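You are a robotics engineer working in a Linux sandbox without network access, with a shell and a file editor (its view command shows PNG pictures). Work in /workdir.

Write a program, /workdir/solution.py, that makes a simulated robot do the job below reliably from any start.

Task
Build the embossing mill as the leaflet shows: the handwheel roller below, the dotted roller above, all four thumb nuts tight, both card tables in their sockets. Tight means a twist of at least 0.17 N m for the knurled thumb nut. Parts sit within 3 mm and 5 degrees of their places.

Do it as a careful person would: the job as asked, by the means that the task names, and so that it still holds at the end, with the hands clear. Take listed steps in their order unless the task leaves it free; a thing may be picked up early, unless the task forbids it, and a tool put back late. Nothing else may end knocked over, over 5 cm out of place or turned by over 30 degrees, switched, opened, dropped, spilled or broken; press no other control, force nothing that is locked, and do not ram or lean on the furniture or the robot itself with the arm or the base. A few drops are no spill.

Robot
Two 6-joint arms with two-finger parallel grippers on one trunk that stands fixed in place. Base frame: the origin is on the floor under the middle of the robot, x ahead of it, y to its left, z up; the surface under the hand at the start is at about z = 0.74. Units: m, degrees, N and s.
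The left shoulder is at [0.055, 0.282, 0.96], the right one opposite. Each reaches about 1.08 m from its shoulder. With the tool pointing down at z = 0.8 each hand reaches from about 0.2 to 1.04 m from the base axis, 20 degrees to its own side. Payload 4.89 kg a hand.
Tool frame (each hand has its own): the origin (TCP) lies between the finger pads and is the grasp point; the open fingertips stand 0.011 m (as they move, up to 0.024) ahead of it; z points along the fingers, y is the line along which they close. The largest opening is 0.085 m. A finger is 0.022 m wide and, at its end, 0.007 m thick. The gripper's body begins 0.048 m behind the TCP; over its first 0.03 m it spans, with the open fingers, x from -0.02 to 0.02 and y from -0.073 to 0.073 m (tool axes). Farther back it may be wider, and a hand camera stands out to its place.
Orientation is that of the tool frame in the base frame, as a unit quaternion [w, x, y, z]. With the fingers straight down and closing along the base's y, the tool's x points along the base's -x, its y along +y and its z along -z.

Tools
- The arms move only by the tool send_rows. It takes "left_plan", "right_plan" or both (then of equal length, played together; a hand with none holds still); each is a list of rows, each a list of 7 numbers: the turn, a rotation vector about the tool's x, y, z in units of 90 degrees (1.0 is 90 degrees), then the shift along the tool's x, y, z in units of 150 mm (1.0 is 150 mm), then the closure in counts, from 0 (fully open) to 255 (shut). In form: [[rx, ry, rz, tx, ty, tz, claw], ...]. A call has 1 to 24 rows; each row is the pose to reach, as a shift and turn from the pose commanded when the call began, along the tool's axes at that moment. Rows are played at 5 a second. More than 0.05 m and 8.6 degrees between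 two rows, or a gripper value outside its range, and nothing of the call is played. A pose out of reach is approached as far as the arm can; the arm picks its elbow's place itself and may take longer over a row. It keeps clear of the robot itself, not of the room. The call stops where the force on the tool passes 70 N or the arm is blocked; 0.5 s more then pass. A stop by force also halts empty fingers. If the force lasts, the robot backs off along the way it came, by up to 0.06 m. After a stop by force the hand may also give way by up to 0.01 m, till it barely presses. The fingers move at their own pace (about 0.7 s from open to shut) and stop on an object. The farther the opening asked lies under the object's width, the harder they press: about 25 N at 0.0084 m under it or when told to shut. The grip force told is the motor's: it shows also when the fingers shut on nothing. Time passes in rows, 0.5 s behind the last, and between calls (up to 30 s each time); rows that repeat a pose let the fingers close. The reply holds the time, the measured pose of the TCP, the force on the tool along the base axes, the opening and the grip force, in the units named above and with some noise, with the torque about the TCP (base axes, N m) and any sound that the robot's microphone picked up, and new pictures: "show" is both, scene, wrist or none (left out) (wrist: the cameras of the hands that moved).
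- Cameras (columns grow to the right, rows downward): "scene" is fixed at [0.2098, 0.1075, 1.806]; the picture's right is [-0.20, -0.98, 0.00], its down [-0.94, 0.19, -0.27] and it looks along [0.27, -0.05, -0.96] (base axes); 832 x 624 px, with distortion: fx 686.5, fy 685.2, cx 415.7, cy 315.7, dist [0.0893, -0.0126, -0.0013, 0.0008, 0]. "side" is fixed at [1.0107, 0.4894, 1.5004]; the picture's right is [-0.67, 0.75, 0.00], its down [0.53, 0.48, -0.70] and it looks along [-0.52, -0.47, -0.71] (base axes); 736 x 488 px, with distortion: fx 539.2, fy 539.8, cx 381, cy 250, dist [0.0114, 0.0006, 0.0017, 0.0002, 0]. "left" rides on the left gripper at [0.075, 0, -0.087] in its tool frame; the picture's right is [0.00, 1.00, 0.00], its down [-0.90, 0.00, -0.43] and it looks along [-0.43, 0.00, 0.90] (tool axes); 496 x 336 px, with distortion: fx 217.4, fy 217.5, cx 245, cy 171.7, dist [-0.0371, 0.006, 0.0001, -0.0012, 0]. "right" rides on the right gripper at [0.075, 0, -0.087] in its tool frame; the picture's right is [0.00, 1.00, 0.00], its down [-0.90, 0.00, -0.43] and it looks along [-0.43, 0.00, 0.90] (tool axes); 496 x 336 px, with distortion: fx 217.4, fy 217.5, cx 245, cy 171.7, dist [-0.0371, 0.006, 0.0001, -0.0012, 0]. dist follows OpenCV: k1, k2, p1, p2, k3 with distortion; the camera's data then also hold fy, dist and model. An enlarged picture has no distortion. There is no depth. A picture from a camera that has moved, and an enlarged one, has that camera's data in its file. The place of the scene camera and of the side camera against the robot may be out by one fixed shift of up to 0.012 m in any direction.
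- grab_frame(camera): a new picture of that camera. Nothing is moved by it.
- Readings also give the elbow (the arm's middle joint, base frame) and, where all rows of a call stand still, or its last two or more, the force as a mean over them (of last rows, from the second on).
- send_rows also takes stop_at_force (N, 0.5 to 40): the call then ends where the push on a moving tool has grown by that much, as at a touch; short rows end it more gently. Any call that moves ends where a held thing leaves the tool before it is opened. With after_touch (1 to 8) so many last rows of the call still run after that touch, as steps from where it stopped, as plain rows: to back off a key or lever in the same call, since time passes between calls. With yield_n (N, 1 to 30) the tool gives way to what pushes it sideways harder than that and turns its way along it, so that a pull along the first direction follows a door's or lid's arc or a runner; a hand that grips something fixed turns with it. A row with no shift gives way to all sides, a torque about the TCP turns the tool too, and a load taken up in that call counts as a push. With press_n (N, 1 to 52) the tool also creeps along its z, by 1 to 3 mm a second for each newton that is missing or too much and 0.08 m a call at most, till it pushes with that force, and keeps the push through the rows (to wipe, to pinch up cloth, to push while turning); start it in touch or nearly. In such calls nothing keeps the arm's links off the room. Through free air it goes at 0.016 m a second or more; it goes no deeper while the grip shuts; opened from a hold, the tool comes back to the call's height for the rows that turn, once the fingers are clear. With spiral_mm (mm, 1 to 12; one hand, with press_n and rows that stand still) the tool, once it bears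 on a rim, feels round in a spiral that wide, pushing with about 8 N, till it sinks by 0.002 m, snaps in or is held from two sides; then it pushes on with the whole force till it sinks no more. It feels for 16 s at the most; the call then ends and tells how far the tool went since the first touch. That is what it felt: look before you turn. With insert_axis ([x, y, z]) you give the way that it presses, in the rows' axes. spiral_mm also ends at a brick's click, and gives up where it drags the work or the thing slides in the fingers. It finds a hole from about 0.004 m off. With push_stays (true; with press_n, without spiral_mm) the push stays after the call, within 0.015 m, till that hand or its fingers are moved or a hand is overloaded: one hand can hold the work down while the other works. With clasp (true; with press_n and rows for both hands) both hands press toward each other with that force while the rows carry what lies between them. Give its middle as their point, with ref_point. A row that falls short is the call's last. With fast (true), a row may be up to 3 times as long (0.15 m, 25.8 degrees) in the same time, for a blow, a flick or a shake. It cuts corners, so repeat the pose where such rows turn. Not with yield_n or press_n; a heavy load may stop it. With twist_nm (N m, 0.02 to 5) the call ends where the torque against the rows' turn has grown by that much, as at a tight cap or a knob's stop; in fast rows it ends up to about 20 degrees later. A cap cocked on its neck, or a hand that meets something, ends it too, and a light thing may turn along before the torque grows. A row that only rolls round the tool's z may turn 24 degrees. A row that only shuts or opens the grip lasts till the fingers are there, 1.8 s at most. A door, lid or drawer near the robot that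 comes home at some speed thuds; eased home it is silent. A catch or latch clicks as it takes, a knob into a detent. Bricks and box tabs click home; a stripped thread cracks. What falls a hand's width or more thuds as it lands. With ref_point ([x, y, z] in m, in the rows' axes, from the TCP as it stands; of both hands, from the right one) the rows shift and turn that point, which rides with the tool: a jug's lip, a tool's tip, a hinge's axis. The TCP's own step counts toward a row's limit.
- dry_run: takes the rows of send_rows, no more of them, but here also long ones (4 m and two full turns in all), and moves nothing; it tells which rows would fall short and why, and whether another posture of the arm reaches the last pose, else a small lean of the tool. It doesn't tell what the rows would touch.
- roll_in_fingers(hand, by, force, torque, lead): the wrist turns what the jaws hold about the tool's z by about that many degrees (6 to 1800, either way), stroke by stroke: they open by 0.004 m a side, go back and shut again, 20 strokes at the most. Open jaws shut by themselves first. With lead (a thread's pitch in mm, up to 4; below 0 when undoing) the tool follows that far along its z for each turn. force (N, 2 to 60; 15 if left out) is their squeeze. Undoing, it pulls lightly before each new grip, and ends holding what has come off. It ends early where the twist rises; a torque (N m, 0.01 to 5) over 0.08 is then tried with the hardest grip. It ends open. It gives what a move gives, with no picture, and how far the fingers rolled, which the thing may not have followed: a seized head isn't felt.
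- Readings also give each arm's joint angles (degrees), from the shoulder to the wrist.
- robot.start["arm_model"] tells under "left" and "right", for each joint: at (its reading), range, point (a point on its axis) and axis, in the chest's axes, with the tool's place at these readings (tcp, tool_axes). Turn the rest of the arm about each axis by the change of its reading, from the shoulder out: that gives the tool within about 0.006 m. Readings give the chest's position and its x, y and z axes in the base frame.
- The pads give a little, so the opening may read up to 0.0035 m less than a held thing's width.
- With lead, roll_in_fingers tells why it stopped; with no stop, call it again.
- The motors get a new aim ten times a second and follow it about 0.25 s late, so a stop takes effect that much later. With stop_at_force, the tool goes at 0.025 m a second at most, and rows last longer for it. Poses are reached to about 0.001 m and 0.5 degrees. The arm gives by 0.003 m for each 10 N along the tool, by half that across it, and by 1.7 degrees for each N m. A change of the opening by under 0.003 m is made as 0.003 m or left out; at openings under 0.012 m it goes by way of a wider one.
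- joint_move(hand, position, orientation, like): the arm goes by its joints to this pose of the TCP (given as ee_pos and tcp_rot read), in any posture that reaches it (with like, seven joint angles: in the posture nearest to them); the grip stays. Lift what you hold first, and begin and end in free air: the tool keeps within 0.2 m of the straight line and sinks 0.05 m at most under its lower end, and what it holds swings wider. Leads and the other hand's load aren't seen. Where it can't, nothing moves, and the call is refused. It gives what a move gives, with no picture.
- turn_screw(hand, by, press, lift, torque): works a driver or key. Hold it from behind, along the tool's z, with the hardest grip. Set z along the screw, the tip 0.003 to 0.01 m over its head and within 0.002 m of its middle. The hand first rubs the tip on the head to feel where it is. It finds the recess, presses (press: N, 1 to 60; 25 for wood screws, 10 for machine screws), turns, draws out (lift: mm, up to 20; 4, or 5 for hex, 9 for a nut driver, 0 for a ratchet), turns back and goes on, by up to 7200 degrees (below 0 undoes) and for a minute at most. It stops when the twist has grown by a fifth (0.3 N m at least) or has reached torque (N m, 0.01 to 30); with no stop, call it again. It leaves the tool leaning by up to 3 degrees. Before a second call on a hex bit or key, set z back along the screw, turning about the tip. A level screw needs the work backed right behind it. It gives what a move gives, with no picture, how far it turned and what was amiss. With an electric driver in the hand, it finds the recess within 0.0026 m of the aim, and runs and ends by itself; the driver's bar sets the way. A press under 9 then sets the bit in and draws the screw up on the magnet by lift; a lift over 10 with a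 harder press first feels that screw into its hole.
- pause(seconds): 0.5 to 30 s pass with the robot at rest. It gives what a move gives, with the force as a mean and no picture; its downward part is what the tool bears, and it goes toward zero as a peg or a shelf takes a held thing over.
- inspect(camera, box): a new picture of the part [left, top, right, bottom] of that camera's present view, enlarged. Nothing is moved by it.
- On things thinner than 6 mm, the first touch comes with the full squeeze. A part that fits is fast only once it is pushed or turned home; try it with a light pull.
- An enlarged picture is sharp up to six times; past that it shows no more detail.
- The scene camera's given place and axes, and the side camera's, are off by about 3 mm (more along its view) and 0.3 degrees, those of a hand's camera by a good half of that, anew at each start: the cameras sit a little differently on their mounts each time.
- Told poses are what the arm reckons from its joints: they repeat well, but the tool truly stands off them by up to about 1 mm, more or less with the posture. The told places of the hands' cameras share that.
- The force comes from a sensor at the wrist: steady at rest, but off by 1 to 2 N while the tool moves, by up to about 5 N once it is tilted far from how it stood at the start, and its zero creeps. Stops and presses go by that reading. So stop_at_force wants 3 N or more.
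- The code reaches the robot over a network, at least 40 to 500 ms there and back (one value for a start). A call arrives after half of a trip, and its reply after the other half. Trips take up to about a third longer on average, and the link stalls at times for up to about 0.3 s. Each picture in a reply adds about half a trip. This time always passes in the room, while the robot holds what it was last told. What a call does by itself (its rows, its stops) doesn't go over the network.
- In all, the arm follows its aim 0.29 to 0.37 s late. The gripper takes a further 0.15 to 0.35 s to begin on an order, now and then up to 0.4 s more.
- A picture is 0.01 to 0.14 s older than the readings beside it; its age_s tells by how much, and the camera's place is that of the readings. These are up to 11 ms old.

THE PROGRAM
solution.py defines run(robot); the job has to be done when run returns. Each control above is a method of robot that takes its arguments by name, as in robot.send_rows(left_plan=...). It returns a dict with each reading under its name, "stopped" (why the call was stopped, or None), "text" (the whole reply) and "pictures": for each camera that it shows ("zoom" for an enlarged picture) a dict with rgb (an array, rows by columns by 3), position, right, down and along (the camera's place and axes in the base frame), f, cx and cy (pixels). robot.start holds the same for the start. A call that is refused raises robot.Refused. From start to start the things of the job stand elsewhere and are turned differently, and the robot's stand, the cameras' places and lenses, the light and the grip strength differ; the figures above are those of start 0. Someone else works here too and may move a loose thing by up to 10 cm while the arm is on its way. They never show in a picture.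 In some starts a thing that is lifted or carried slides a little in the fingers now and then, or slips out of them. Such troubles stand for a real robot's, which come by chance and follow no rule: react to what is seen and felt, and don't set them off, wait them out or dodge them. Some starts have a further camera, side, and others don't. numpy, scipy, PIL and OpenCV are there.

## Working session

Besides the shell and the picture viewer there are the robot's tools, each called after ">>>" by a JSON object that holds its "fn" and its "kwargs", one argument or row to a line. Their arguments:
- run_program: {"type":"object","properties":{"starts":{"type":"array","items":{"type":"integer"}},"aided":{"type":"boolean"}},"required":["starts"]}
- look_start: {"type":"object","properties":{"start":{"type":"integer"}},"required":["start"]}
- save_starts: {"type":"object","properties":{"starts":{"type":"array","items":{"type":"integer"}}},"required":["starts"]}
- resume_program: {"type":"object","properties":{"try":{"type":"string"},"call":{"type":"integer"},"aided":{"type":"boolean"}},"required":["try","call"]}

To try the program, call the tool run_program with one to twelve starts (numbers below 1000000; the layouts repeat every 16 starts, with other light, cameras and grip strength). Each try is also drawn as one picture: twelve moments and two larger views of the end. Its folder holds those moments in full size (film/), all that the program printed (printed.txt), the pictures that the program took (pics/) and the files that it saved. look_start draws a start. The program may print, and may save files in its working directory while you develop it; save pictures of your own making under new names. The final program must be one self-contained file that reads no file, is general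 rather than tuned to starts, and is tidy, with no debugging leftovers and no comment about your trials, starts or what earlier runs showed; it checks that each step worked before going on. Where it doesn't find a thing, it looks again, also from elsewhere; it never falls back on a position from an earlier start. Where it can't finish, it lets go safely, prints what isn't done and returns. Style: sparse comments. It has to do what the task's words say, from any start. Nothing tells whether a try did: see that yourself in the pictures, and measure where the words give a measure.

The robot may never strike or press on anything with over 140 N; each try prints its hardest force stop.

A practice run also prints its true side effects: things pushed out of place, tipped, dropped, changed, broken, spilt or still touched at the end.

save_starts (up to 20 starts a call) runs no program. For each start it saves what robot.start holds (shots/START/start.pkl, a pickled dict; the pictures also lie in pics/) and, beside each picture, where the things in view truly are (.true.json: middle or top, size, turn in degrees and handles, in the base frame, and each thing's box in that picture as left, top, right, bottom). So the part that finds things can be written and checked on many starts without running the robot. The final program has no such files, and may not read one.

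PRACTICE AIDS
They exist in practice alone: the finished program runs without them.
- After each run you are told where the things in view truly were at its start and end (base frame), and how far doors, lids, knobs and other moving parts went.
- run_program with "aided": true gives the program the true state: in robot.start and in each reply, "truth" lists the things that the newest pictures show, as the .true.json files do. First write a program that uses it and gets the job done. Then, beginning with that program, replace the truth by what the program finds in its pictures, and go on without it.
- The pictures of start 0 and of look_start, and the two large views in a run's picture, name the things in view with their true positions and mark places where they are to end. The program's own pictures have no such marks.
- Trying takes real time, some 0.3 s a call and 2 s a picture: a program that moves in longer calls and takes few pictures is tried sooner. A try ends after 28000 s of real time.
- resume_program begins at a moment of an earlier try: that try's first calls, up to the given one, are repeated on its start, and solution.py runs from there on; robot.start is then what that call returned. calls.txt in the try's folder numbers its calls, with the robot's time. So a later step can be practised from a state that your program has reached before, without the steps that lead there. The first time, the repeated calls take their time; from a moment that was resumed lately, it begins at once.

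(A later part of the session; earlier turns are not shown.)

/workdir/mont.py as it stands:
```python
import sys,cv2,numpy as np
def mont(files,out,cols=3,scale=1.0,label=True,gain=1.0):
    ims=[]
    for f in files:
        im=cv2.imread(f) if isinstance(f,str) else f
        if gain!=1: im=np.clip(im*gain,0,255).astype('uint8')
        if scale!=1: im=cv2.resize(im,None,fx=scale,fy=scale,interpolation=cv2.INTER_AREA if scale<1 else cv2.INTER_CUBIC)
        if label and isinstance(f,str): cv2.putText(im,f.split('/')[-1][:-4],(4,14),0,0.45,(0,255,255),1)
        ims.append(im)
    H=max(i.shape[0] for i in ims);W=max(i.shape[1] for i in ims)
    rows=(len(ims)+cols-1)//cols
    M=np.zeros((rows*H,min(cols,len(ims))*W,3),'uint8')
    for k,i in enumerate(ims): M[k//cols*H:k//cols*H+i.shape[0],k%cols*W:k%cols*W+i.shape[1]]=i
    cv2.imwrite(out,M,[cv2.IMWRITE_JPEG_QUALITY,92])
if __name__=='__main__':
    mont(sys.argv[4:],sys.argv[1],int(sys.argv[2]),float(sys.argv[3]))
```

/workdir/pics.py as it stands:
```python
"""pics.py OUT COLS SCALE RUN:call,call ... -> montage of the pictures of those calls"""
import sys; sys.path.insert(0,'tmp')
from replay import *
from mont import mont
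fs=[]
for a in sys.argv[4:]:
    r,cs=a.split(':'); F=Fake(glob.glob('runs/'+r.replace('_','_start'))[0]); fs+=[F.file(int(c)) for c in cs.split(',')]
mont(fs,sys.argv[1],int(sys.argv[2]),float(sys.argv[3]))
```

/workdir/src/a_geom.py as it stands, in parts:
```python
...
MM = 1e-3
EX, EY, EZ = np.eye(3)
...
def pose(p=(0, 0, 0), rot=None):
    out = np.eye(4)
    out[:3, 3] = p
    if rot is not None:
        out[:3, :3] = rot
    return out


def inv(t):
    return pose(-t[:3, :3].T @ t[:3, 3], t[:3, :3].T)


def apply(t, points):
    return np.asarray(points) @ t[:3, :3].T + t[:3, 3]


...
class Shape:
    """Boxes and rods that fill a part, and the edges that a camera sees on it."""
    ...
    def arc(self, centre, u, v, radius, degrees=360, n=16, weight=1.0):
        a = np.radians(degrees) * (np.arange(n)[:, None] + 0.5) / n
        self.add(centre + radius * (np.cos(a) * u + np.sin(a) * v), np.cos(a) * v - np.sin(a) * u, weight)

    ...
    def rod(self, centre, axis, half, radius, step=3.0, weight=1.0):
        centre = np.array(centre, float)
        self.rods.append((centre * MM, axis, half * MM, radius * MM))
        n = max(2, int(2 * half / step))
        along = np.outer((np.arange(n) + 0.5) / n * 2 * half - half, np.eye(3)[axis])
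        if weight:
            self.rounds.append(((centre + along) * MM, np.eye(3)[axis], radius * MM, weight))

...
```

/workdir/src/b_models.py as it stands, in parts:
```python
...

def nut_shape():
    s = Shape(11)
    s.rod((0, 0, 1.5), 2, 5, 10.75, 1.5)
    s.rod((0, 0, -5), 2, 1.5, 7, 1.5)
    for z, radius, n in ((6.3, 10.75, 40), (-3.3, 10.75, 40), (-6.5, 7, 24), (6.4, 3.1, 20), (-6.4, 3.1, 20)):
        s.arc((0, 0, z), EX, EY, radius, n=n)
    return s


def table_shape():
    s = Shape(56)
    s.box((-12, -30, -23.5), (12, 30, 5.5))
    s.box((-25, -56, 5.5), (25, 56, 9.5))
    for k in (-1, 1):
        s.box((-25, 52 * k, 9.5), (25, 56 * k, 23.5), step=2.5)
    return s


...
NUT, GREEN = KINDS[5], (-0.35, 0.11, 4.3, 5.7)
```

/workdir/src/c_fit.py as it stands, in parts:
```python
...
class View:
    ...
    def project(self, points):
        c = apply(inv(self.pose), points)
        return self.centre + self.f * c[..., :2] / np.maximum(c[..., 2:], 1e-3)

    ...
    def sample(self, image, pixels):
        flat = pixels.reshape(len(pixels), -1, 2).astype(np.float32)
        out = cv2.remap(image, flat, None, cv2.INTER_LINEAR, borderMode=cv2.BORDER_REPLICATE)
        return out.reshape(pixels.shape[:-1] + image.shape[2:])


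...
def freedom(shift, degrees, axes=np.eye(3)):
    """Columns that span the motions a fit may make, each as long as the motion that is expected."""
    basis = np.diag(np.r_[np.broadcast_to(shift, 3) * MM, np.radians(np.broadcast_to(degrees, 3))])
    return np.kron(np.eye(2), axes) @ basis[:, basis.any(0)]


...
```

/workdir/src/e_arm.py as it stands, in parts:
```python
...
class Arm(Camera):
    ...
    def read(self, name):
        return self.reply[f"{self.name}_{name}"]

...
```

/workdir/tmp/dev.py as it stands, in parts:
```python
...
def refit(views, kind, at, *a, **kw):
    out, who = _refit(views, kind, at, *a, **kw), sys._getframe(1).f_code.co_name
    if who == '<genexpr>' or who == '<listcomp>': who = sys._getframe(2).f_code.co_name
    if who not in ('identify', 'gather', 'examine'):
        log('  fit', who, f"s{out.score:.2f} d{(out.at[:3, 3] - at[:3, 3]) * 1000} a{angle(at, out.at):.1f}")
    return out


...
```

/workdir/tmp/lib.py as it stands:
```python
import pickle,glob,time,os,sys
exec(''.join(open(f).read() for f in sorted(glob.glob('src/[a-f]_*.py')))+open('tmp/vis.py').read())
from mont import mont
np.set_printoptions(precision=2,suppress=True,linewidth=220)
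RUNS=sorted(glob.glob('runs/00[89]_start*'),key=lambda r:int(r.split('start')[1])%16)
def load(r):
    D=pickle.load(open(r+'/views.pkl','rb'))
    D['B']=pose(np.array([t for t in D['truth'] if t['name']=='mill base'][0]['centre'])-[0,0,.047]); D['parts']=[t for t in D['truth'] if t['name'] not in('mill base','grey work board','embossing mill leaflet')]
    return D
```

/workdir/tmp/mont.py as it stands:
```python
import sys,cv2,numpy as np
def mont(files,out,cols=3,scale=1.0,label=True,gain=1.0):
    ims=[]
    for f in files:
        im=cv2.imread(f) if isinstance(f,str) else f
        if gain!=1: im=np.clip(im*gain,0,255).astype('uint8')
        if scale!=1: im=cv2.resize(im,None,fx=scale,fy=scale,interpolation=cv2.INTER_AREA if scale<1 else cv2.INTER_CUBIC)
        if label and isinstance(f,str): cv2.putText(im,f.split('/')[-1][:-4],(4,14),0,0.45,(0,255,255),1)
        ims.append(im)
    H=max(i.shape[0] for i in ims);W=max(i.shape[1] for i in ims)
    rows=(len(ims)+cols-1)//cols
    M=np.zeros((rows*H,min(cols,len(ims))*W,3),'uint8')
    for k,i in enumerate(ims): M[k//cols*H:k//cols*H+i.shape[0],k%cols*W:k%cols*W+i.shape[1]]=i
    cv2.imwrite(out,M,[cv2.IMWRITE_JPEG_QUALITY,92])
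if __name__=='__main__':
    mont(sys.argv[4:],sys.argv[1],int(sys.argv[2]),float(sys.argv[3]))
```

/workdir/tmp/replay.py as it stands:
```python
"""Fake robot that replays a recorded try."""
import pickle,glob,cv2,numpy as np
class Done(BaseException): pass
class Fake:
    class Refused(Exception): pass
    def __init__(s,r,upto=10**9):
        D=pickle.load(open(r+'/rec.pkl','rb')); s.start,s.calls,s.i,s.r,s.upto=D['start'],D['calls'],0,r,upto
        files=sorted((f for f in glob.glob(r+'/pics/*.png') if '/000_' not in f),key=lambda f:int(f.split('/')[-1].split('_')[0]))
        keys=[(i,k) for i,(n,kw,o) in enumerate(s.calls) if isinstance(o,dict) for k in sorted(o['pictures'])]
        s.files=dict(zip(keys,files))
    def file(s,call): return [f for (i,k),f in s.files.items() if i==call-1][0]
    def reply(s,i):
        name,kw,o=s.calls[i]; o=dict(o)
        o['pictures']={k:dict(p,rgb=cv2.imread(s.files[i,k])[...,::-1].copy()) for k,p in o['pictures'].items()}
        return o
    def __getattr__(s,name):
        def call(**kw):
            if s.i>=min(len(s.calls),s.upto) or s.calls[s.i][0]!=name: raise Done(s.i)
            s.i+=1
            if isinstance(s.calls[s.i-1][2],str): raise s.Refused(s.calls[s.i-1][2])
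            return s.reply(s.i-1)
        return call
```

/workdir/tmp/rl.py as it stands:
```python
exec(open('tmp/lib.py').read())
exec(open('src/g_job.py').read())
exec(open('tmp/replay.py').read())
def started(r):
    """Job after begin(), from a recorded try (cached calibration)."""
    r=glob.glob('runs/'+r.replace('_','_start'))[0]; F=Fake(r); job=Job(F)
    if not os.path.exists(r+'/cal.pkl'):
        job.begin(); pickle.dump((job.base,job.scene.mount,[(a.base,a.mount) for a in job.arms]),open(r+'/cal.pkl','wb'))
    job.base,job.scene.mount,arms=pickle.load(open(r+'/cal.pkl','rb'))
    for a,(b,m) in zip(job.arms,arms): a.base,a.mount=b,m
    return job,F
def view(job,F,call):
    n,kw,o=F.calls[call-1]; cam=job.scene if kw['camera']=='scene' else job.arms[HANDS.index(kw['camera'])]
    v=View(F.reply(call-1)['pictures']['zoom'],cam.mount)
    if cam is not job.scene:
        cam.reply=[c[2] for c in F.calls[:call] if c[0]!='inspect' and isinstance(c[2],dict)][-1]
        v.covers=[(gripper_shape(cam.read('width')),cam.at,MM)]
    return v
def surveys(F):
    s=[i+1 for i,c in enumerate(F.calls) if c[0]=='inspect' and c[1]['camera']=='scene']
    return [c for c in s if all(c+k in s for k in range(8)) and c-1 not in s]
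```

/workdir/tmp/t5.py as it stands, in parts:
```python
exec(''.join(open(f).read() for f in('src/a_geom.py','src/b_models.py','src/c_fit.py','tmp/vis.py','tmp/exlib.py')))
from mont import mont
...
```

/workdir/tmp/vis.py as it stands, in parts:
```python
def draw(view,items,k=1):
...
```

```bash
cd /workdir && cat > tmp/t17.py <<'EOF'
exec(open('tmp/rl.py').read())
job,F=started('012_129')
L=open('runs/012_start129/log.txt').read().split('\n')
for l in L:
    if ('nut' in l or 'tighten' in l or 'roll' in l[:30]) and 'fit ' not in l: print(l[:230])
EOF
python3 tmp/t17.py | sed -n 5,45p; cat tmp/ex8.py | head -60
```

```text
  33     53      <thumb nut [-114.1  311.8    6.5] z[-0.4 -7.7 56.8] h89.9 s0.50>
 160    359   plan dotted roller [-144.4  115.4   26.3] z[ 0.   0.1 57.3] h90.1 . . 0.0000
 232    522  fit_one thumb nut 0.0000
 232    522   examine <thumb nut [-157.4 -289.7    6. ] z[-0.6  2.  57.3] h89.9 s0.72>
 236    529   = examine <thumb nut [-158.  -288.7    6.1] z[-0.  -0.  57.3] h90.0 s0.65> cpu 1.3
 236    529   plan thumb nut [-158.  -288.7    6.1] z[-0.  -0.  57.3] h90.0 . . 0.0000
 236    529   pick <thumb nut [-158.  -288.7    6.1] z[-0.  -0.  57.3] h90.0 s0.65> <cost 2 w22/38 at[-0.   0.  22.4] tilt0 goal [-28. -70.  93.] z[-0.   0.  57.3] h90.0>
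 253    565   tighten [-28.  -70.   86.5]
 257    636    - roll r 0 {'by': 1200, 'force': 15, 'torque': 0.25, 'lead': 1.0} [-28.8 -68.9 115.3] z[  1.   -0.2 -57.3] h-29.6 w32.4 g0 [ 1.1 -0.1 -0.4]  fingers rolled: 1020.0 strokes: 7
 258    699    - roll r 0 {'by': 1200, 'force': 15, 'torque': 0.25, 'lead': 1.0} [-28.6 -69.2 113.8] z[  0.6  -0.3 -57.3] h-29.6 w32.4 g0 [ 0.6 -0.2 -0.2]  fingers rolled: 900.0 strokes: 6
 259    736    - roll r 0 {'by': 1200, 'force': 15, 'torque': 0.25, 'lead': 1.0} [-28.3 -68.9 113. ] z[  0.5  -0.3 -57.3] h130.2 w32.4 g0 [-0.3  0.6 -0.2] the twist at the wrist rose to the torque asked for fingers rolled: 252.0 s
 261    739   = tighten True cpu 0.4
 262    741   seen_in_place thumb nut [-28.  -70.   86.5]
 267    747  fit_one thumb nut 0.0000
 267    747   examine <thumb nut [ -89.5 -295.8    6.6] z[-3.2  2.3 57.2] h90.2 s0.62>
 271    753   = examine <thumb nut [ -89.9 -295.9    6.1] z[-0.  -0.  57.3] h109.8 s0.64> cpu 1.6
 271    753   plan thumb nut [ -89.9 -295.9    6.1] z[-0.  -0.  57.3] h109.8 . . 0.0000
 271    753   pick <thumb nut [ -89.9 -295.9    6.1] z[-0.  -0.  57.3] h109.8 s0.64> <cost 2 w22/38 at[ 0.  -0.  22.4] tilt0 goal [ 28. -70.  93.] z[-0.   0.  57.3] h105.0>
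 288    789   tighten [ 28.  -70.   86.5]
 292    858    - roll r 0 {'by': 1200, 'force': 15, 'torque': 0.25, 'lead': 1.0} [ 27.7 -69.6 112.9] z[ -0.3   0.1 -57.3] h-29.0 w32.4 g0 [ 0.4  0.6 -0.2]  fingers rolled: 1020.0 strokes: 7
 293    922    - roll r 0 {'by': 1200, 'force': 15, 'torque': 0.25, 'lead': 1.0} [ 27.5 -69.1 111.7] z[  0.4   0.1 -57.3] h-28.4 w32.4 g0 [ 0.5  0.2 -0.1]  fingers rolled: 900.0 strokes: 6
 294    957    - roll r 0 {'by': 1200, 'force': 15, 'torque': 0.25, 'lead': 1.0} [ 27.6 -69.3 111.7] z[  0.1   0.7 -57.3] h135.6 w32.4 g0 [-0.7  0.3  0. ] the twist at the wrist rose to the torque asked for fingers rolled: 227.0 s
 296    961   = tighten True cpu 0.3
 297    962   seen_in_place thumb nut [ 28.  -70.   86.5]
 302    968  fit_one thumb nut 0.0000
 303    973   examine <thumb nut [-100.5  163.3    7.2] z[-3.8 -0.2 57.2] h90.4 s0.62>
 307    979   = examine <thumb nut [-100.8  163.7    7.6] z[ 0.  -0.1 57.3] h158.6 s0.60> cpu 1.4
 307    979   plan thumb nut [-100.8  163.7    7.6] z[ 0.  -0.1 57.3] h158.6 . . 0.0000
 307    979   pick <thumb nut [-100.8  163.7    7.6] z[ 0.  -0.1 57.3] h158.6 s0.60> <cost 0 w22/38 at[ 0.  -0.  20.9] tilt0 goal [-28.  70.  93.] z[-0.  -0.  57.3] h165.0>
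 324   1010   tighten [-28.   70.   86.5]
 328   1081    - roll l 0 {'by': 1200, 'force': 15, 'torque': 0.25, 'lead': 1.0} [-27.9  69.9 113.8] z[ -0.7  -0.2 -57.3] h-79.8 w32.4 g0 [0.7 0.1 0.4]  fingers rolled: 1070.0 strokes: 7
 329   1144    - roll l 0 {'by': 1200, 'force': 15, 'torque': 0.25, 'lead': 1.0} [-27.4  69.9 110.8] z[ -0.8   0.4 -57.3] h-79.5 w32.4 g0 [ 0.4 -0.1  0.7]  fingers rolled: 900.0 strokes: 6
 330   1178    - roll l 0 {'by': 1200, 'force': 15, 'torque': 0.25, 'lead': 1.0} [-27.   69.9 111. ] z[ -1.2   0.1 -57.3] h73.9 w32.4 g0 [0.6 0.4 1.2] the twist at the wrist rose to the torque asked for fingers rolled: 200.0 strok
 332   1182   = tighten True cpu 0.3
 333   1184   seen_in_place thumb nut [-28.   70.   86.5]
 338   1189  fit_one thumb nut 0.0000
 338   1189   examine <thumb nut [-113.   312.2    8.3] z[-1.6 -3.5 57.2] h89.8 s0.62>
 342   1196   = examine <thumb nut [-111.8  313.     6. ] z[ 0.  -0.1 57.3] h-67.9 s0.57> cpu 1.4
 342   1196   plan thumb nut [-111.8  313.     6. ] z[ 0.  -0.1 57.3] h-67.9 . . 0.0000
 342   1196   pick <thumb nut [-111.8  313.     6. ] z[ 0.  -0.1 57.3] h-67.9 s0.57> <cost 2 w22/38 at[ 0.  -0.  22.4] tilt0 goal [28. 70. 93.] z[-0.  -0.  57.3] h-75.0>
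 359   1234   tighten [28.  70.  86.5]


def run(robot):
    import pickle
    out = []
    rng = np.random.default_rng(int(robot.start['left_ee_pos'][0] * 1e4))
    arms = [Arm(robot, h) for h in HANDS]
    for arm in arms:
        arm.move(pose((0.76, 0.54 if arm.side > 0 else -0.36, 1.1), DOWN))
    for arm in arms:
        home = arm.at
        arm.move(pose((0.6, 0.15 * arm.side, 1.0), DOWN))
        n = 0
        while n < 130:
            az = rng.uniform(0, 360)
            rot = turn(turn(EZ, az) @ EX, rng.uniform(0, 62)) @ turn(EZ, rng.uniform(-180, 180)) @ DOWN
            tool = pose((rng.uniform(0.2, 0.55), arm.side * rng.uniform(-0.15, 0.45), rng.uniform(0.76, 0.95)), rot)
            if not arm.reaches(tool) or tool[0, 3] - 0.242 * tool[0, 2] > 0.4: continue
            far = pose((0.62, tool[1, 3], 0.95), rot)
            if not arm.reaches(far): continue
            way = arm.path(arm.at, far, 0.04)
            way = way[3::4] + [far, tool]
            steps = [inv(arm.at) @ t for t in way]
            try:
                o = robot.dry_run(**arm.rows(steps))
            except robot.Refused as e:
                print(str(e)[:200]); n += 5; continue
            out.append((arm.name, tool, len(way), o['text'], arm.shoulder)); n += 1
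        arm.move(home)
    pickle.dump(out, open('dry.pkl', 'wb'))
    print([t[3][:300] for t in out if 'every row' not in t[3]][:2])
```

```bash
cd /workdir && sed -n '/fit_one thumb nut/,$p' runs/012_start129/log.txt | cut -c1-190 | head -52; python3 pics.py tmp/a.jpg 3 1.2 012_129:234,236,238,245,249,255
```

```text
 232    522  fit_one thumb nut 0.0000
 232    522   use right
 232    522   examine <thumb nut [-157.4 -289.7    6. ] z[-0.6  2.  57.3] h89.9 s0.72>
 233    526    - send r 9  [-108.5 -337.2  149.7] z[-11.8  12.1 -54.8] h44.6 w85.2 g0 [-0.3  0.  -0.4] 
 235    529    - send r 6  [-175.5 -271.4  162.4] z[ 12.8 -12.5 -54.4] h45.4 w85.2 g0 [ 0.9 -0.5 -0.2] 
 236    529   = examine <thumb nut [-158.  -288.7    6.1] z[-0.  -0.  57.3] h90.0 s0.65> cpu 1.3
 236    529   plan thumb nut [-158.  -288.7    6.1] z[-0.  -0.  57.3] h90.0 . . 0.0000
 236    529   = plan <cost 2 w22/38 at[-0.   0.  22.4] tilt0 goal [-28. -70.  93.] z[-0.   0.  57.3] h90.0> cpu 0.5
 236    529   pick <thumb nut [-158.  -288.7    6.1] z[-0.  -0.  57.3] h90.0 s0.65> <cost 2 w22/38 at[-0.   0.  22.4] tilt0 goal [-28. -70.  93.] z[-0.   0.  57.3] h90.0>
 237    534    - send r 8  [-158.  -288.   119.7] z[ -0.1  -0.2 -57.3] h89.7 w85.2 g0 [-0.1  0.5  0.4] 
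 238    536    - send r 3  [-158.8 -288.5   73.3] z[ -0.3   0.2 -57.3] h89.6 w38.4 g0 [ 0.  -0.5  0.2] 
 239    536      fit pick s0.60 d[ 0.9  0.1 -0.1] a0.0
 240    540    - send r 10 {'stop_at_force': 6} [-156.5 -288.7   28.7] z[  0.2   0.1 -57.3] h90.2 w38.4 g0 [ 0.4 -0.4  0.2] 
 241    542    - send r 1  [-156.5 -288.7   28.8] z[  0.2   0.1 -57.3] h90.2 w21.6 g31 [ 0.5 -0.4 -0.1] 
 242    544    - send r 5 {'stop_at_force': 18} [-156.5 -288.8   43.4] z[  0.2   0.1 -57.3] h90.2 w21.6 g31 [ 0.   0.  -1.1] 
 242    544   insert [-28.  -70.   86.5]
 243    546    - send r 5  [-156.9 -288.7  138.1] z[  0.2   0.1 -57.3] h90.2 w21.6 g30 [ 0.6  0.1 -0.2] 
 244    548    - send r 8  [-27.2 -69.8 136.3] z[  0.2   0.1 -57.3] h90.2 w21.6 g30 [-0.2 -0.4 -0.3] 
 244    548    aim [-28.  -70.   86.5]
 244    548     feel_load
 245    548        fit feel_load s0.77 d[-1.1 -1.2  1.9] a1.6
 245    548        fit feel_load s0.78 d[-1.4 -1.2  2.4] a1.7
 245    548        fit feel_load s0.78 d[-1.4 -1.2  2.4] a1.6
 245    548        fit feel_load s0.78 d[-1.4 -1.2  2.4] a1.7
 245    548     = feel_load . cpu 0.2
 245    548        held [ 1.7 -1.2 20.8] [ -0.4 178.7   0.8]
 246    548    = aim [-26.1 -68.6 107.3] z[ -1.3   0.5 -57.3] h90.2 cpu 0.3
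 247    552    - send r 3  [-25.7 -69.1 127. ] z[ -1.4   0.4 -57.3] h90.2 w21.6 g30 [ 0.4  0.9 -0.1] 
 247    552    aim [-28.  -70.   86.5]
 247    552     feel_load
 248    552        fit feel_load s0.77 d[-0.5  0.1 -0. ] a0.2
 248    552        fit feel_load s0.77 d[-0.5  0.1 -0.1] a1.6
 248    552        fit feel_load s0.78 d[-0.5  0.1 -0. ] a1.4
 248    552        fit feel_load s0.76 d[-0.4  0.1 -0.1] a1.9
 248    552     = feel_load . cpu 0.2
 248    552        held [ 2.2 -1.1 20.8] [ -0.4 178.8   1. ]
 249    552    = aim [-25.7 -68.8 107.3] z[ -1.2   0.6 -57.3] h90.2 cpu 0.2
 250    554    - send r 2  [-25.8 -69.1 123.8] z[ -1.4   0.4 -57.3] h90.2 w21.6 g30 [0.6 0.  0.2] 
 250    554    lower 0.8624 3
 251    561     - send r 2 {'press_n': 10, 'spiral_mm': 3} [-26.5 -69.4 114. ] z[ -0.7   0.8 -57.3] h89.7 w21.2 g30 [0.5 0.3 1.7] stopped in row 2 (right hand): it sank and bears again, or i
 251    561    = lower True cpu 0.0
 252    563    - send r 1  [-26.4 -69.4 114.1] z[ -0.7   0.8 -57.3] h89.7 w30.4 g0 [0.4 0.2 0.3] 
 253    565    - send r 4  [-26.6 -69.4 148.7] z[ -0.7   0.8 -57.3] h89.7 w30.4 g0 [ 0.9  0.1 -0.4] 
 253    565   tighten [-28.  -70.   86.5]
 254    566    - send r 2  [-27.2 -70.1 146.9] z[  0.    0.1 -57.3] h89.7 w30.4 g0 [-0.4 -0.4 -1.1] 
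 255    566      fit tighten s0.80 d[-2.4 -0.1  3.4] a0.0
 256    570    - send r 7 {'stop_at_force': 6} [-30.3 -70.6 117. ] z[  0.    0.1 -57.3] h89.7 w30.4 g0 [ 0.8 -0.3  0.4] 
 257    636    - roll r 0 {'by': 1200, 'force': 15, 'torque': 0.25, 'lead': 1.0} [-28.8 -68.9 115.3] z[  1.   -0.2 -57.3] h-29.6 w32.4 g0 [ 1.1 -0.1 -0.4]  fingers rolled: 1020.0 strokes: 7
 258    699    - roll r 0 {'by': 1200, 'force': 15, 'torque': 0.25, 'lead': 1.0} [-28.6 -69.2 113.8] z[  0.6  -0.3 -57.3] h-29.6 w32.4 g0 [ 0.6 -0.2 -0.2]  fingers rolled: 900.0 strokes: 6
 259    736    - roll r 0 {'by': 1200, 'force': 15, 'torque': 0.25, 'lead': 1.0} [-28.3 -68.9 113. ] z[  0.5  -0.3 -57.3] h130.2 w32.4 g0 [-0.3  0.6 -0.2] the twist at the wrist rose to the 
 260    737    - send r 1  [-28.3 -68.9 113. ] z[  0.5  -0.3 -57.3] h130.2 w41.6 g0 [-0.4  0.7 -0.3] 
 261    739    - send r 4  [-28.4 -68.9 148.1] z[  0.5  -0.3 -57.3] h130.2 w41.6 g0 [ 0.8  0.8 -0.7] Traceback (most recent call last):
  File "/workdir/pics.py", line 7, in <module>
    r,cs=a.split(':'); F=Fake(glob.glob('runs/'+r.replace('_','_start'))[0]); fs+=[F.file(int(c)) for c in cs.split(',')]
                                                                                   ~~~~~~^^^^^^^^
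  File "/workdir/tmp/replay.py", line 11, in file
    def file(s,call): return [f for (i,k),f in s.files.items() if i==call-1][0]
                             ~~~~~~~~~~~~~~~~~~~~~~~~~~~~~~~~~~~~~~~~~~~~~~~^^^
IndexError: list index out of range
```

View /workdir/tmp/a.jpg

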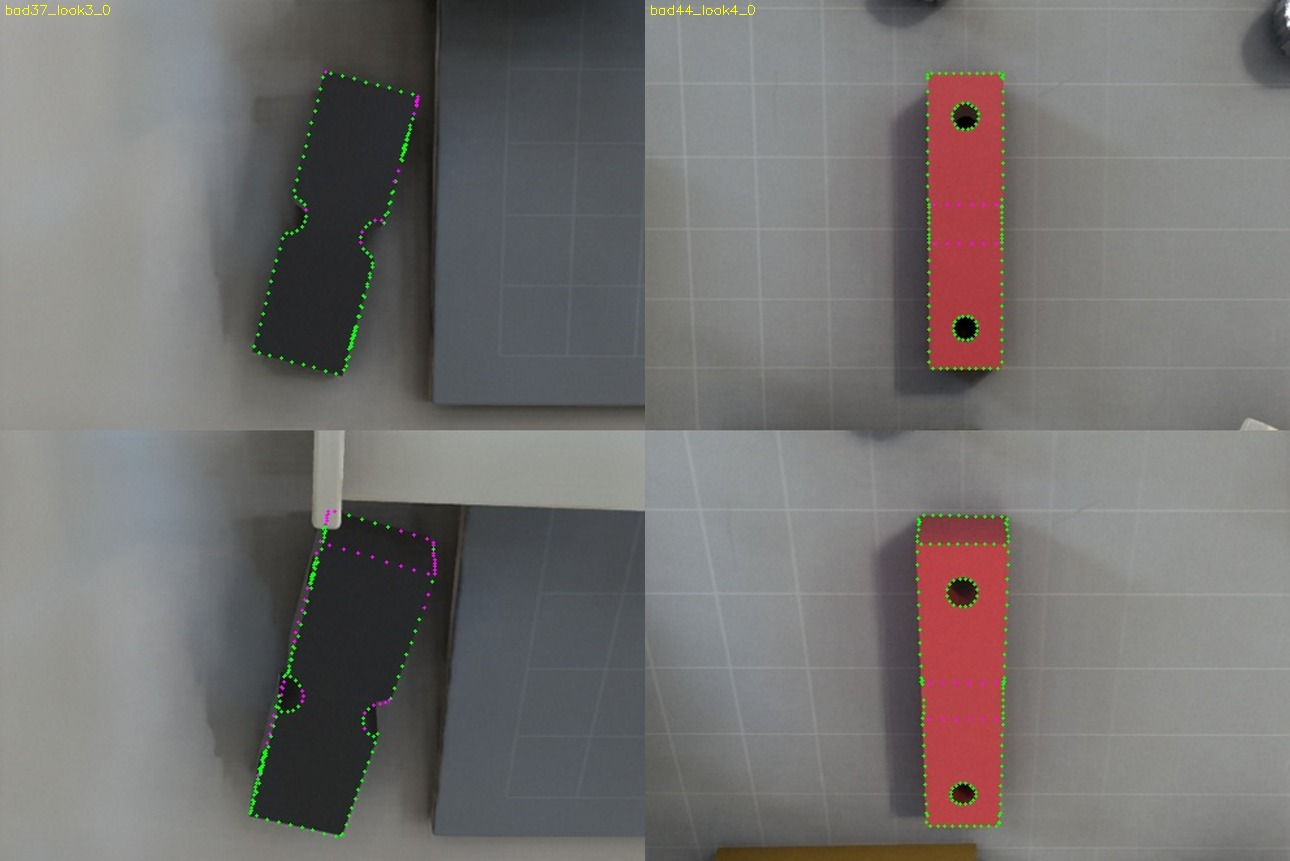

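```bash
cd /workdir && python3 pics.py tmp/a.jpg 3 1.0 012_129:234,236,239,245,249,255
```

```text
(no output)
```

View /workdir/tmp/a.jpg

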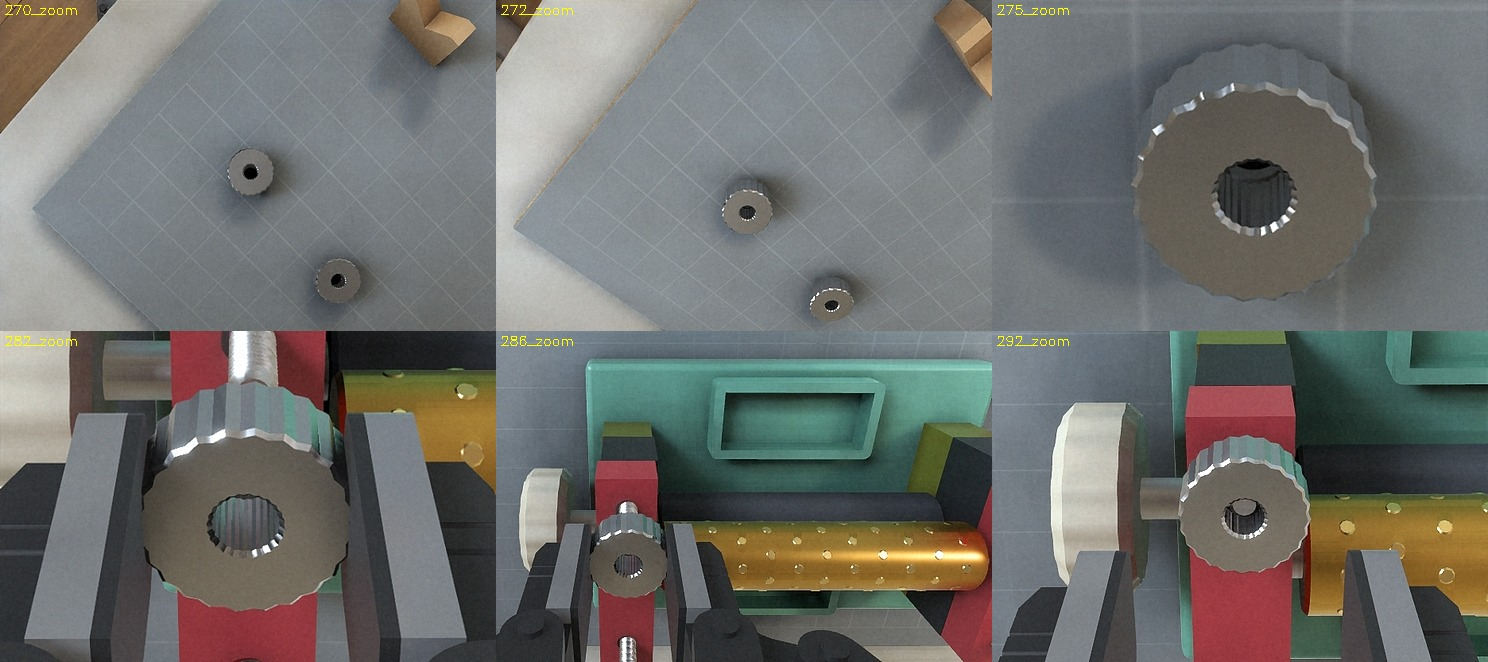

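```bash
cd /workdir && cat > tmp/t17.py <<'EOF'
exec(open('tmp/rl.py').read())
import scipy.optimize
job,F=started('012_129')
ims=[]
for calls,h,xy in (((234,236,239),1,(-157,-288.7)),((269,271,274),1,(-89.9,-295.9)),((305,307,310),0,(-100.8,163.7)),((340,342,345),0,(-111.8,313))):
    vs=[view(job,F,c) for c in calls]; base=job.arms[h].base
    v=vs[2]; at=base@pose((xy[0]*MM,xy[1]*MM,6.5*MM))
    at=refit([v],NUT,at,freedom((1,1,0),0)).at
    g=np.mgrid[-14:14:0.05,-14:14:0.05].transpose(1,2,0)
    P=apply(at,np.dstack([g,np.full(g.shape[:2],6.5)]).reshape(-1,3)*MM)
    im=v.sample(v.rgb,v.project(P).reshape(g.shape))[...,::-1].copy()
    for r in (3,4,10,11,12): cv2.circle(im,(280,280),r*20,(0,255,0),1)
    ims.append(im)
cv2.imwrite('tmp/a.jpg',np.vstack([np.hstack(ims[:2]),np.hstack(ims[2:])]))
EOF
python3 tmp/t17.py; python3 - <<'EOF'
import json
d=json.load(open('/workdir/shots/1/pics/000_scene.true.json'))
d=d if isinstance(d,list) else list(d.values())[0]
for t in d:
    if 'nut' in t['name']: print(t); break
EOF
```

```text
Traceback (most recent call last):
  File "<stdin>", line 4, in <module>
TypeError: 'float' object is not iterable
```

View /workdir/tmp/a.jpg

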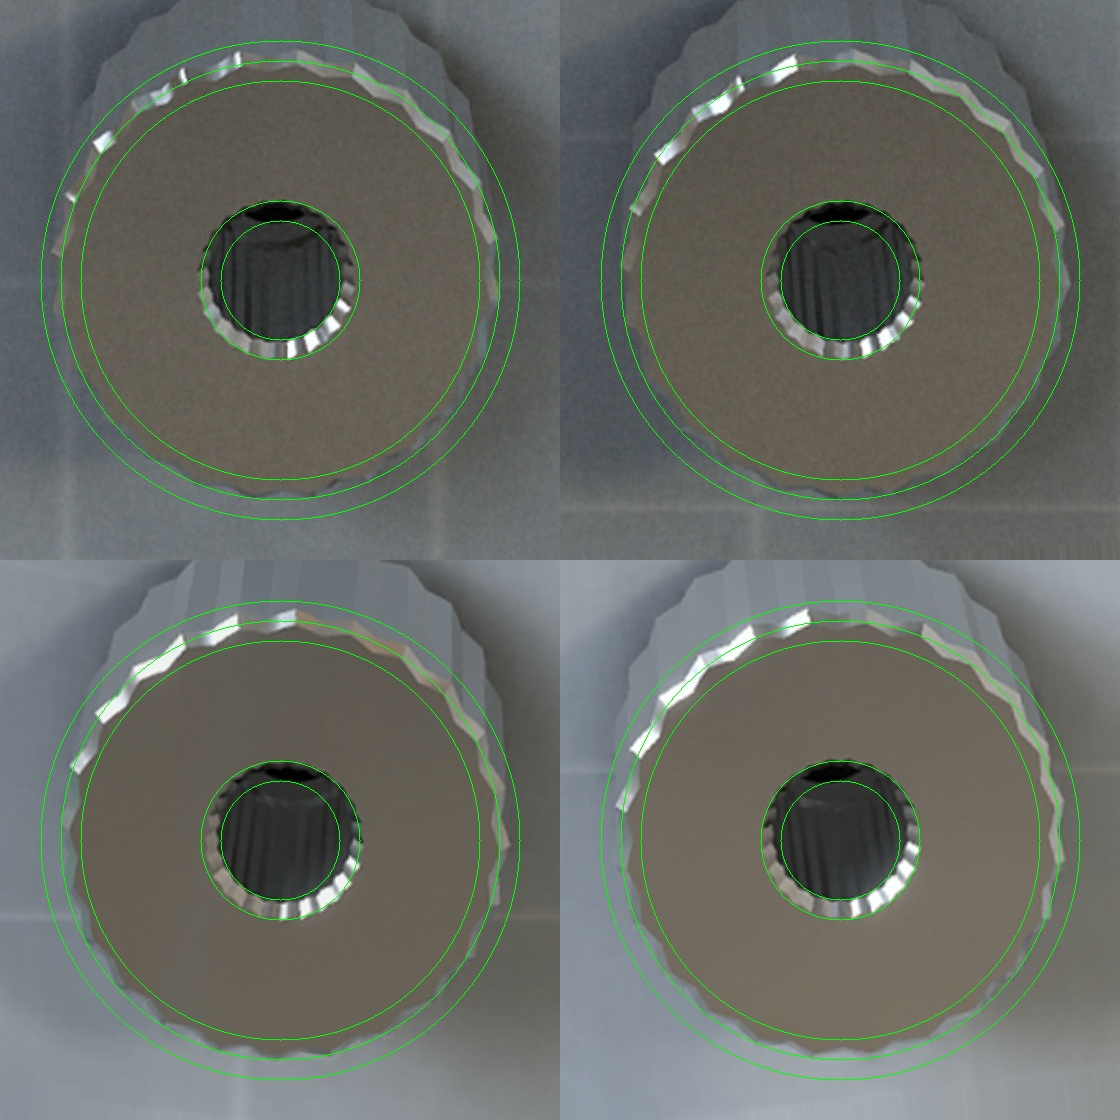

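```bash
cd /workdir && python3 - <<'EOF'
import re
s=open('src/b_models.py').read()
a=s.index('def nut_shape():'); b=s.index('def table_shape')
s=s[:a]+'''def nut_shape():
    s = Shape(11)
    s.rod((0, 0, 1.5), 2, 4.4, 11.1, 1.5)
    s.rod((0, 0, 1.5), 2, 5, 10.6, weight=0)
    s.rod((0, 0, -5), 2, 1.5, 7, 1.5)
    for z, radius, n in ((6.5, 10.7, 40), (-2.9, 11.1, 40), (-6.5, 7, 24), (6.5, 3.9, 24), (-6.5, 3.5, 20)):
        s.arc((0, 0, z), EX, EY, radius, n=n)
    return s


'''+s[b:]
open('src/b_models.py','w').write(s)
EOF
cat > tmp/t17.py <<'EOF'
exec(open('tmp/rl.py').read())
job,F=started('012_129')
ims=[]
for calls,h,xy,sl in (((234,236,239,245,255),1,(-157,-288.7),(-28,-70)),((269,271,274,280,290),1,(-89.9,-295.9),(28,-70)),((305,307,310,316,326),0,(-100.8,163.7),(-28,70)),((340,342,345,351,361),0,(-111.8,313),(28,70))):
    vs=[view(job,F,c) for c in calls[:3]]; base=job.arms[h].base
    at=base@pose((xy[0]*MM,xy[1]*MM,6.5*MM))
    f=refit(vs,NUT,at,freedom((1,1,1),0)); g=refit(vs[2:],NUT,at,freedom((1,1,2),0))
    v=view(job,F,calls[3]); tool=job.arms[h].at; held=pose(apply(tool,(0,0,.022)))
    k=refit([v],NUT,held,freedom((1,1,2),1))
    w=view(job,F,calls[4]); m=refit([w],NUT,base@pose((sl[0]*MM,sl[1]*MM,.093)),freedom((1,1,2),0))
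    print(*[f"{apply(inv(base),p.at[:3,3])*1000} {p.score:.2f}" for p in (f,g,m)],apply(inv(tool),k.at[:3,3])*1000,round(k.score,2))
    ims.append(np.hstack([draw(a,[(NUT.shape,b.at)]) for a,b in ((vs[2],f),(v,k),(w,m))]))
cv2.imwrite('tmp/a.jpg',np.vstack(ims[::2]))
EOF
python3 tmp/t17.py
```

```text
[-157.52 -288.83    6.98] 0.58 [-157.22 -288.84    6.39] 0.71 [-28.68 -70.06  93.67] 0.79 [ 1.41 -1.2  21.26] 0.81
[ -89.59 -296.03    7.08] 0.60 [ -89.52 -296.04    6.97] 0.72 [ 28.58 -70.23  91.24] 0.74 [ 0.03 -1.14 21.91] 0.81
[-100.46  163.43    6.71] 0.60 [-100.19  163.4     6.15] 0.75 [-27.73  70.2   93.11] 0.77 [-0.24  0.42 21.28] 0.84
[-111.97  312.91    6.73] 0.59 [-111.91  312.91    6.61] 0.74 [29.32 69.93 91.19] 0.75 [ 0.91  0.53 20.64] 0.84
```

View /workdir/tmp/a.jpg

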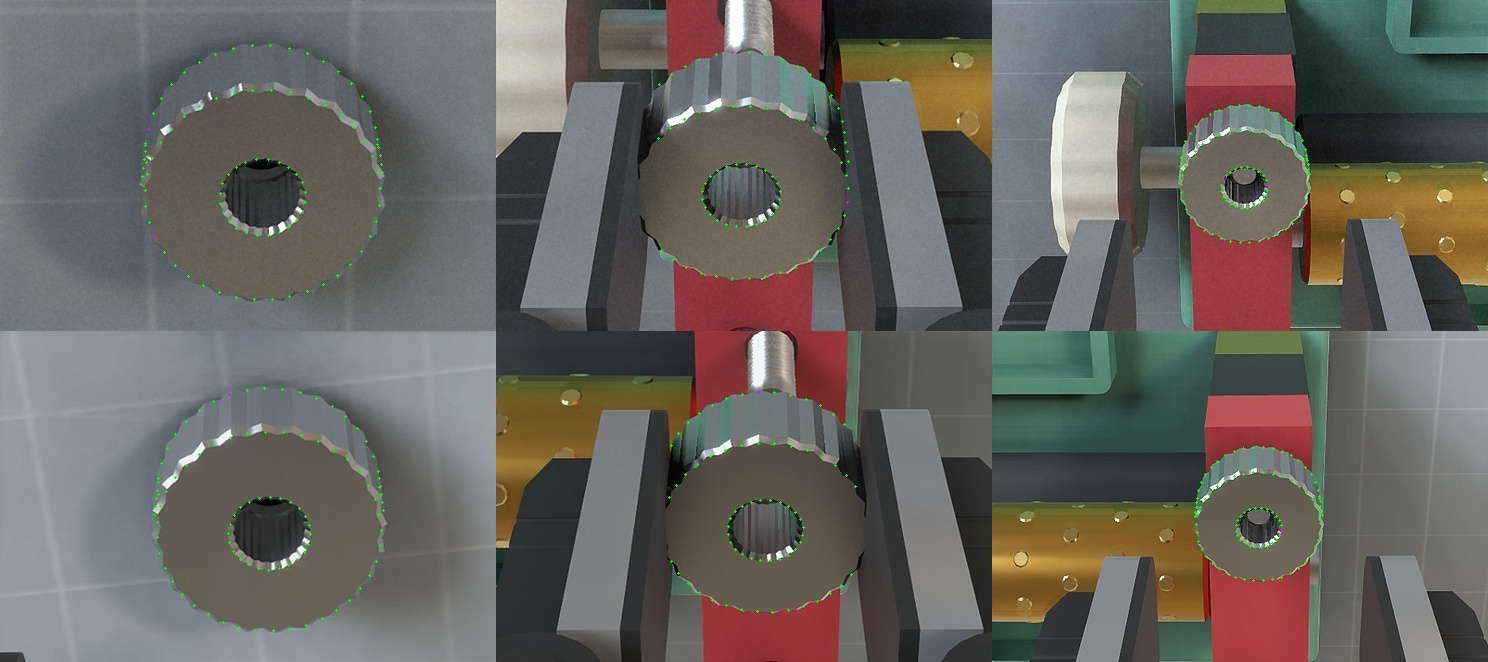

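```bash
cd /workdir
cat tmp/t8.py tmp/t15.py | head -70; python3 - <<'EOF'
import json
d=json.load(open('/workdir/shots/1/pics/000_scene.true.json'))
print(type(d), list(d)[:5]); 
for k,v in d.items():
    print(k, str(v)[:400])
EOF
for r in 012_start144 012_start147 012_start157 012_start149 012_start146; do echo $r; grep -n 'survey\|TROUBLE fit_one' runs/$r/log.txt | cut -c1-120; done
```

```text
exec(open('tmp/lib.py').read())
NAME={'lower block':'lower bearing block','thumb nut':'knurled thumb nut'}
def scene_views(D):
    b=D['B'][:3,3]; sb=View(D['sbase']); fr=freedom((7,7,0),(0,0,1)); f=polish([sb],BASE,search([sb],BASE,D['B'],fr),fr)
    vs=[View(D[f's{i}']) for i in range(8)]
    for v in vs: v.pose=shifted(v.pose,b-f[:3,3])
    return vs
if __name__=='__main__':
  for r in RUNS[int(sys.argv[1]):int(sys.argv[2])]:
    D=load(r); b=D['B'][:3,3]; t0=time.time()
    F=Finder(scene_views(D),D['B'],b+[-.3,-.5,0],b+[.19,.5,0]); print(r,round(time.time()-t0,1))
    for k in KINDS:
        t0=time.time(); T=[t for t in D['parts'] if t['name']==NAME.get(k.name,k.name)]; out=[]; acc=[]
        for g in F.guesses(k):
            if any(gap(g.at,a.at)<k.shape.size*.8 for a in acc): continue
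            acc.append(g); d=min(np.linalg.norm((g.at[:3,3]-t['centre'])[:2]) for t in T)*1000
            out.append(f'{g.score:.2f}'+(f'[{d:.0f}]' if d<25 else ''))
            if len(acc)>=len(T)+4: break
        print('  ',k.name,round(time.time()-t0,1),*out)
exec(open('tmp/rl.py').read())
ims=[]
for r in ('012_144','012_147','012_157'):
    job,F=started(r); c=surveys(F); print(r,c); m=job.base[:3,3]
    f=Finder([view(job,F,c[-1]+k) for k in range(8)],job.base,m+(-.275,-.49,0),m+(.18,.49,0))
    im=f.top.rgb.astype('uint8')[...,::-1].copy()
    for i,g in enumerate(itertools.islice(f.guesses(NUT),25)):
        p=f.top.project(g.at[:3,3]).astype(int); cv2.circle(im,tuple(map(int,p)),34,(0,0,255),1); cv2.putText(im,f'{i}:{g.score:.2f}',(int(p[0])+30,int(p[1])),0,.7,(0,0,255),2)
    cv2.imwrite(f'tmp/top{r}.jpg',np.rot90(im[160:-160,160:-160]))
<class 'dict'> ['time_s', 'things']
time_s 0.0
things [{'name': 'lower bearing block', 'centre': [0.284, 0.044, 0.759], 'size': [0.02, 0.078, 0.02], 'yaw': 83.0, 'tilt': 0, 'foot_top_z': [0.749, 0.769], 'box': [322, 361, 336, 409]}, {'name': 'lower bearing block', 'centre': [0.452, -0.215, 0.759], 'size': [0.02, 0.078, 0.02], 'yaw': -90.0, 'tilt': 0, 'foot_top_z': [0.749, 0.769], 'box': [457, 243, 477, 291]}, {'name': 'spacer block', 'centre': [0.452
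012_start144
19:  25     42  survey
103:  90    167   TROUBLE fit_one the lower block has moved
105:  90    167  survey
195: 161    305   TROUBLE fit_one stopped in row 4 (right hand): the held thing left the tool; the commanded pose is now
199: 163    308  survey
709: 459   1284   TROUBLE fit_one the thumb nut has moved
711: 459   1284  survey
737: 478   1336   TROUBLE fit_one there is no way to take the thumb nut
012_start147
19:  25     44  survey
108:  94    178   TROUBLE fit_one stopped in row 4 (left hand): the held thing left the tool; the commanded pose is now 
112:  96    181  survey
538: 323    738   TROUBLE fit_one the thumb nut isn't where it seemed to be
540: 323    738  survey
671: 403   1179   TROUBLE fit_one the thumb nut isn't where it seemed to be
673: 403   1179  survey
698: 444   1258   TROUBLE fit_one the thumb nut has moved
012_start157
19:  25     49  survey
493: 272    732   TROUBLE fit_one there is no way to take the thumb nut
495: 272    732  survey
642: 360   1231   TROUBLE fit_one there is no way to take the thumb nut
644: 360   1231  survey
663: 399   1343   TROUBLE fit_one the thumb nut isn't where it seemed to be
665: 399   1343  survey
695: 420   1412   TROUBLE fit_one the thumb nut has moved
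012_start149
19:  25     42  survey
47:  40     69   TROUBLE fit_one the lower block has moved
49:  40     69  survey
350: 204    380   TROUBLE fit_one the spacer block isn't on its place
352: 204    380  survey
378: 243    453   TROUBLE fit_one the spacer block isn't where it seemed to be
380: 243    453  survey
405: 281    521   TROUBLE fit_one the spacer block isn't where it seemed to be
012_start146
19:  25     41  survey
53:  45     77   TROUBLE fit_one stopped in row 5 (left hand): the held thing left the tool; the commanded pose is now t
57:  47     80  survey
234: 139    241   TROUBLE fit_one the fingers missed the spacer block
236: 139    241  survey
239: 141    243   TROUBLE survey the left arm fell short
```

```bash
cd /workdir && python3 mont.py tmp/a.jpg 2 0.42 tmp/top012_144.jpg tmp/top012_157.jpg tmp/top32.jpg tmp/top45.jpg
```

```text
(no output)
```

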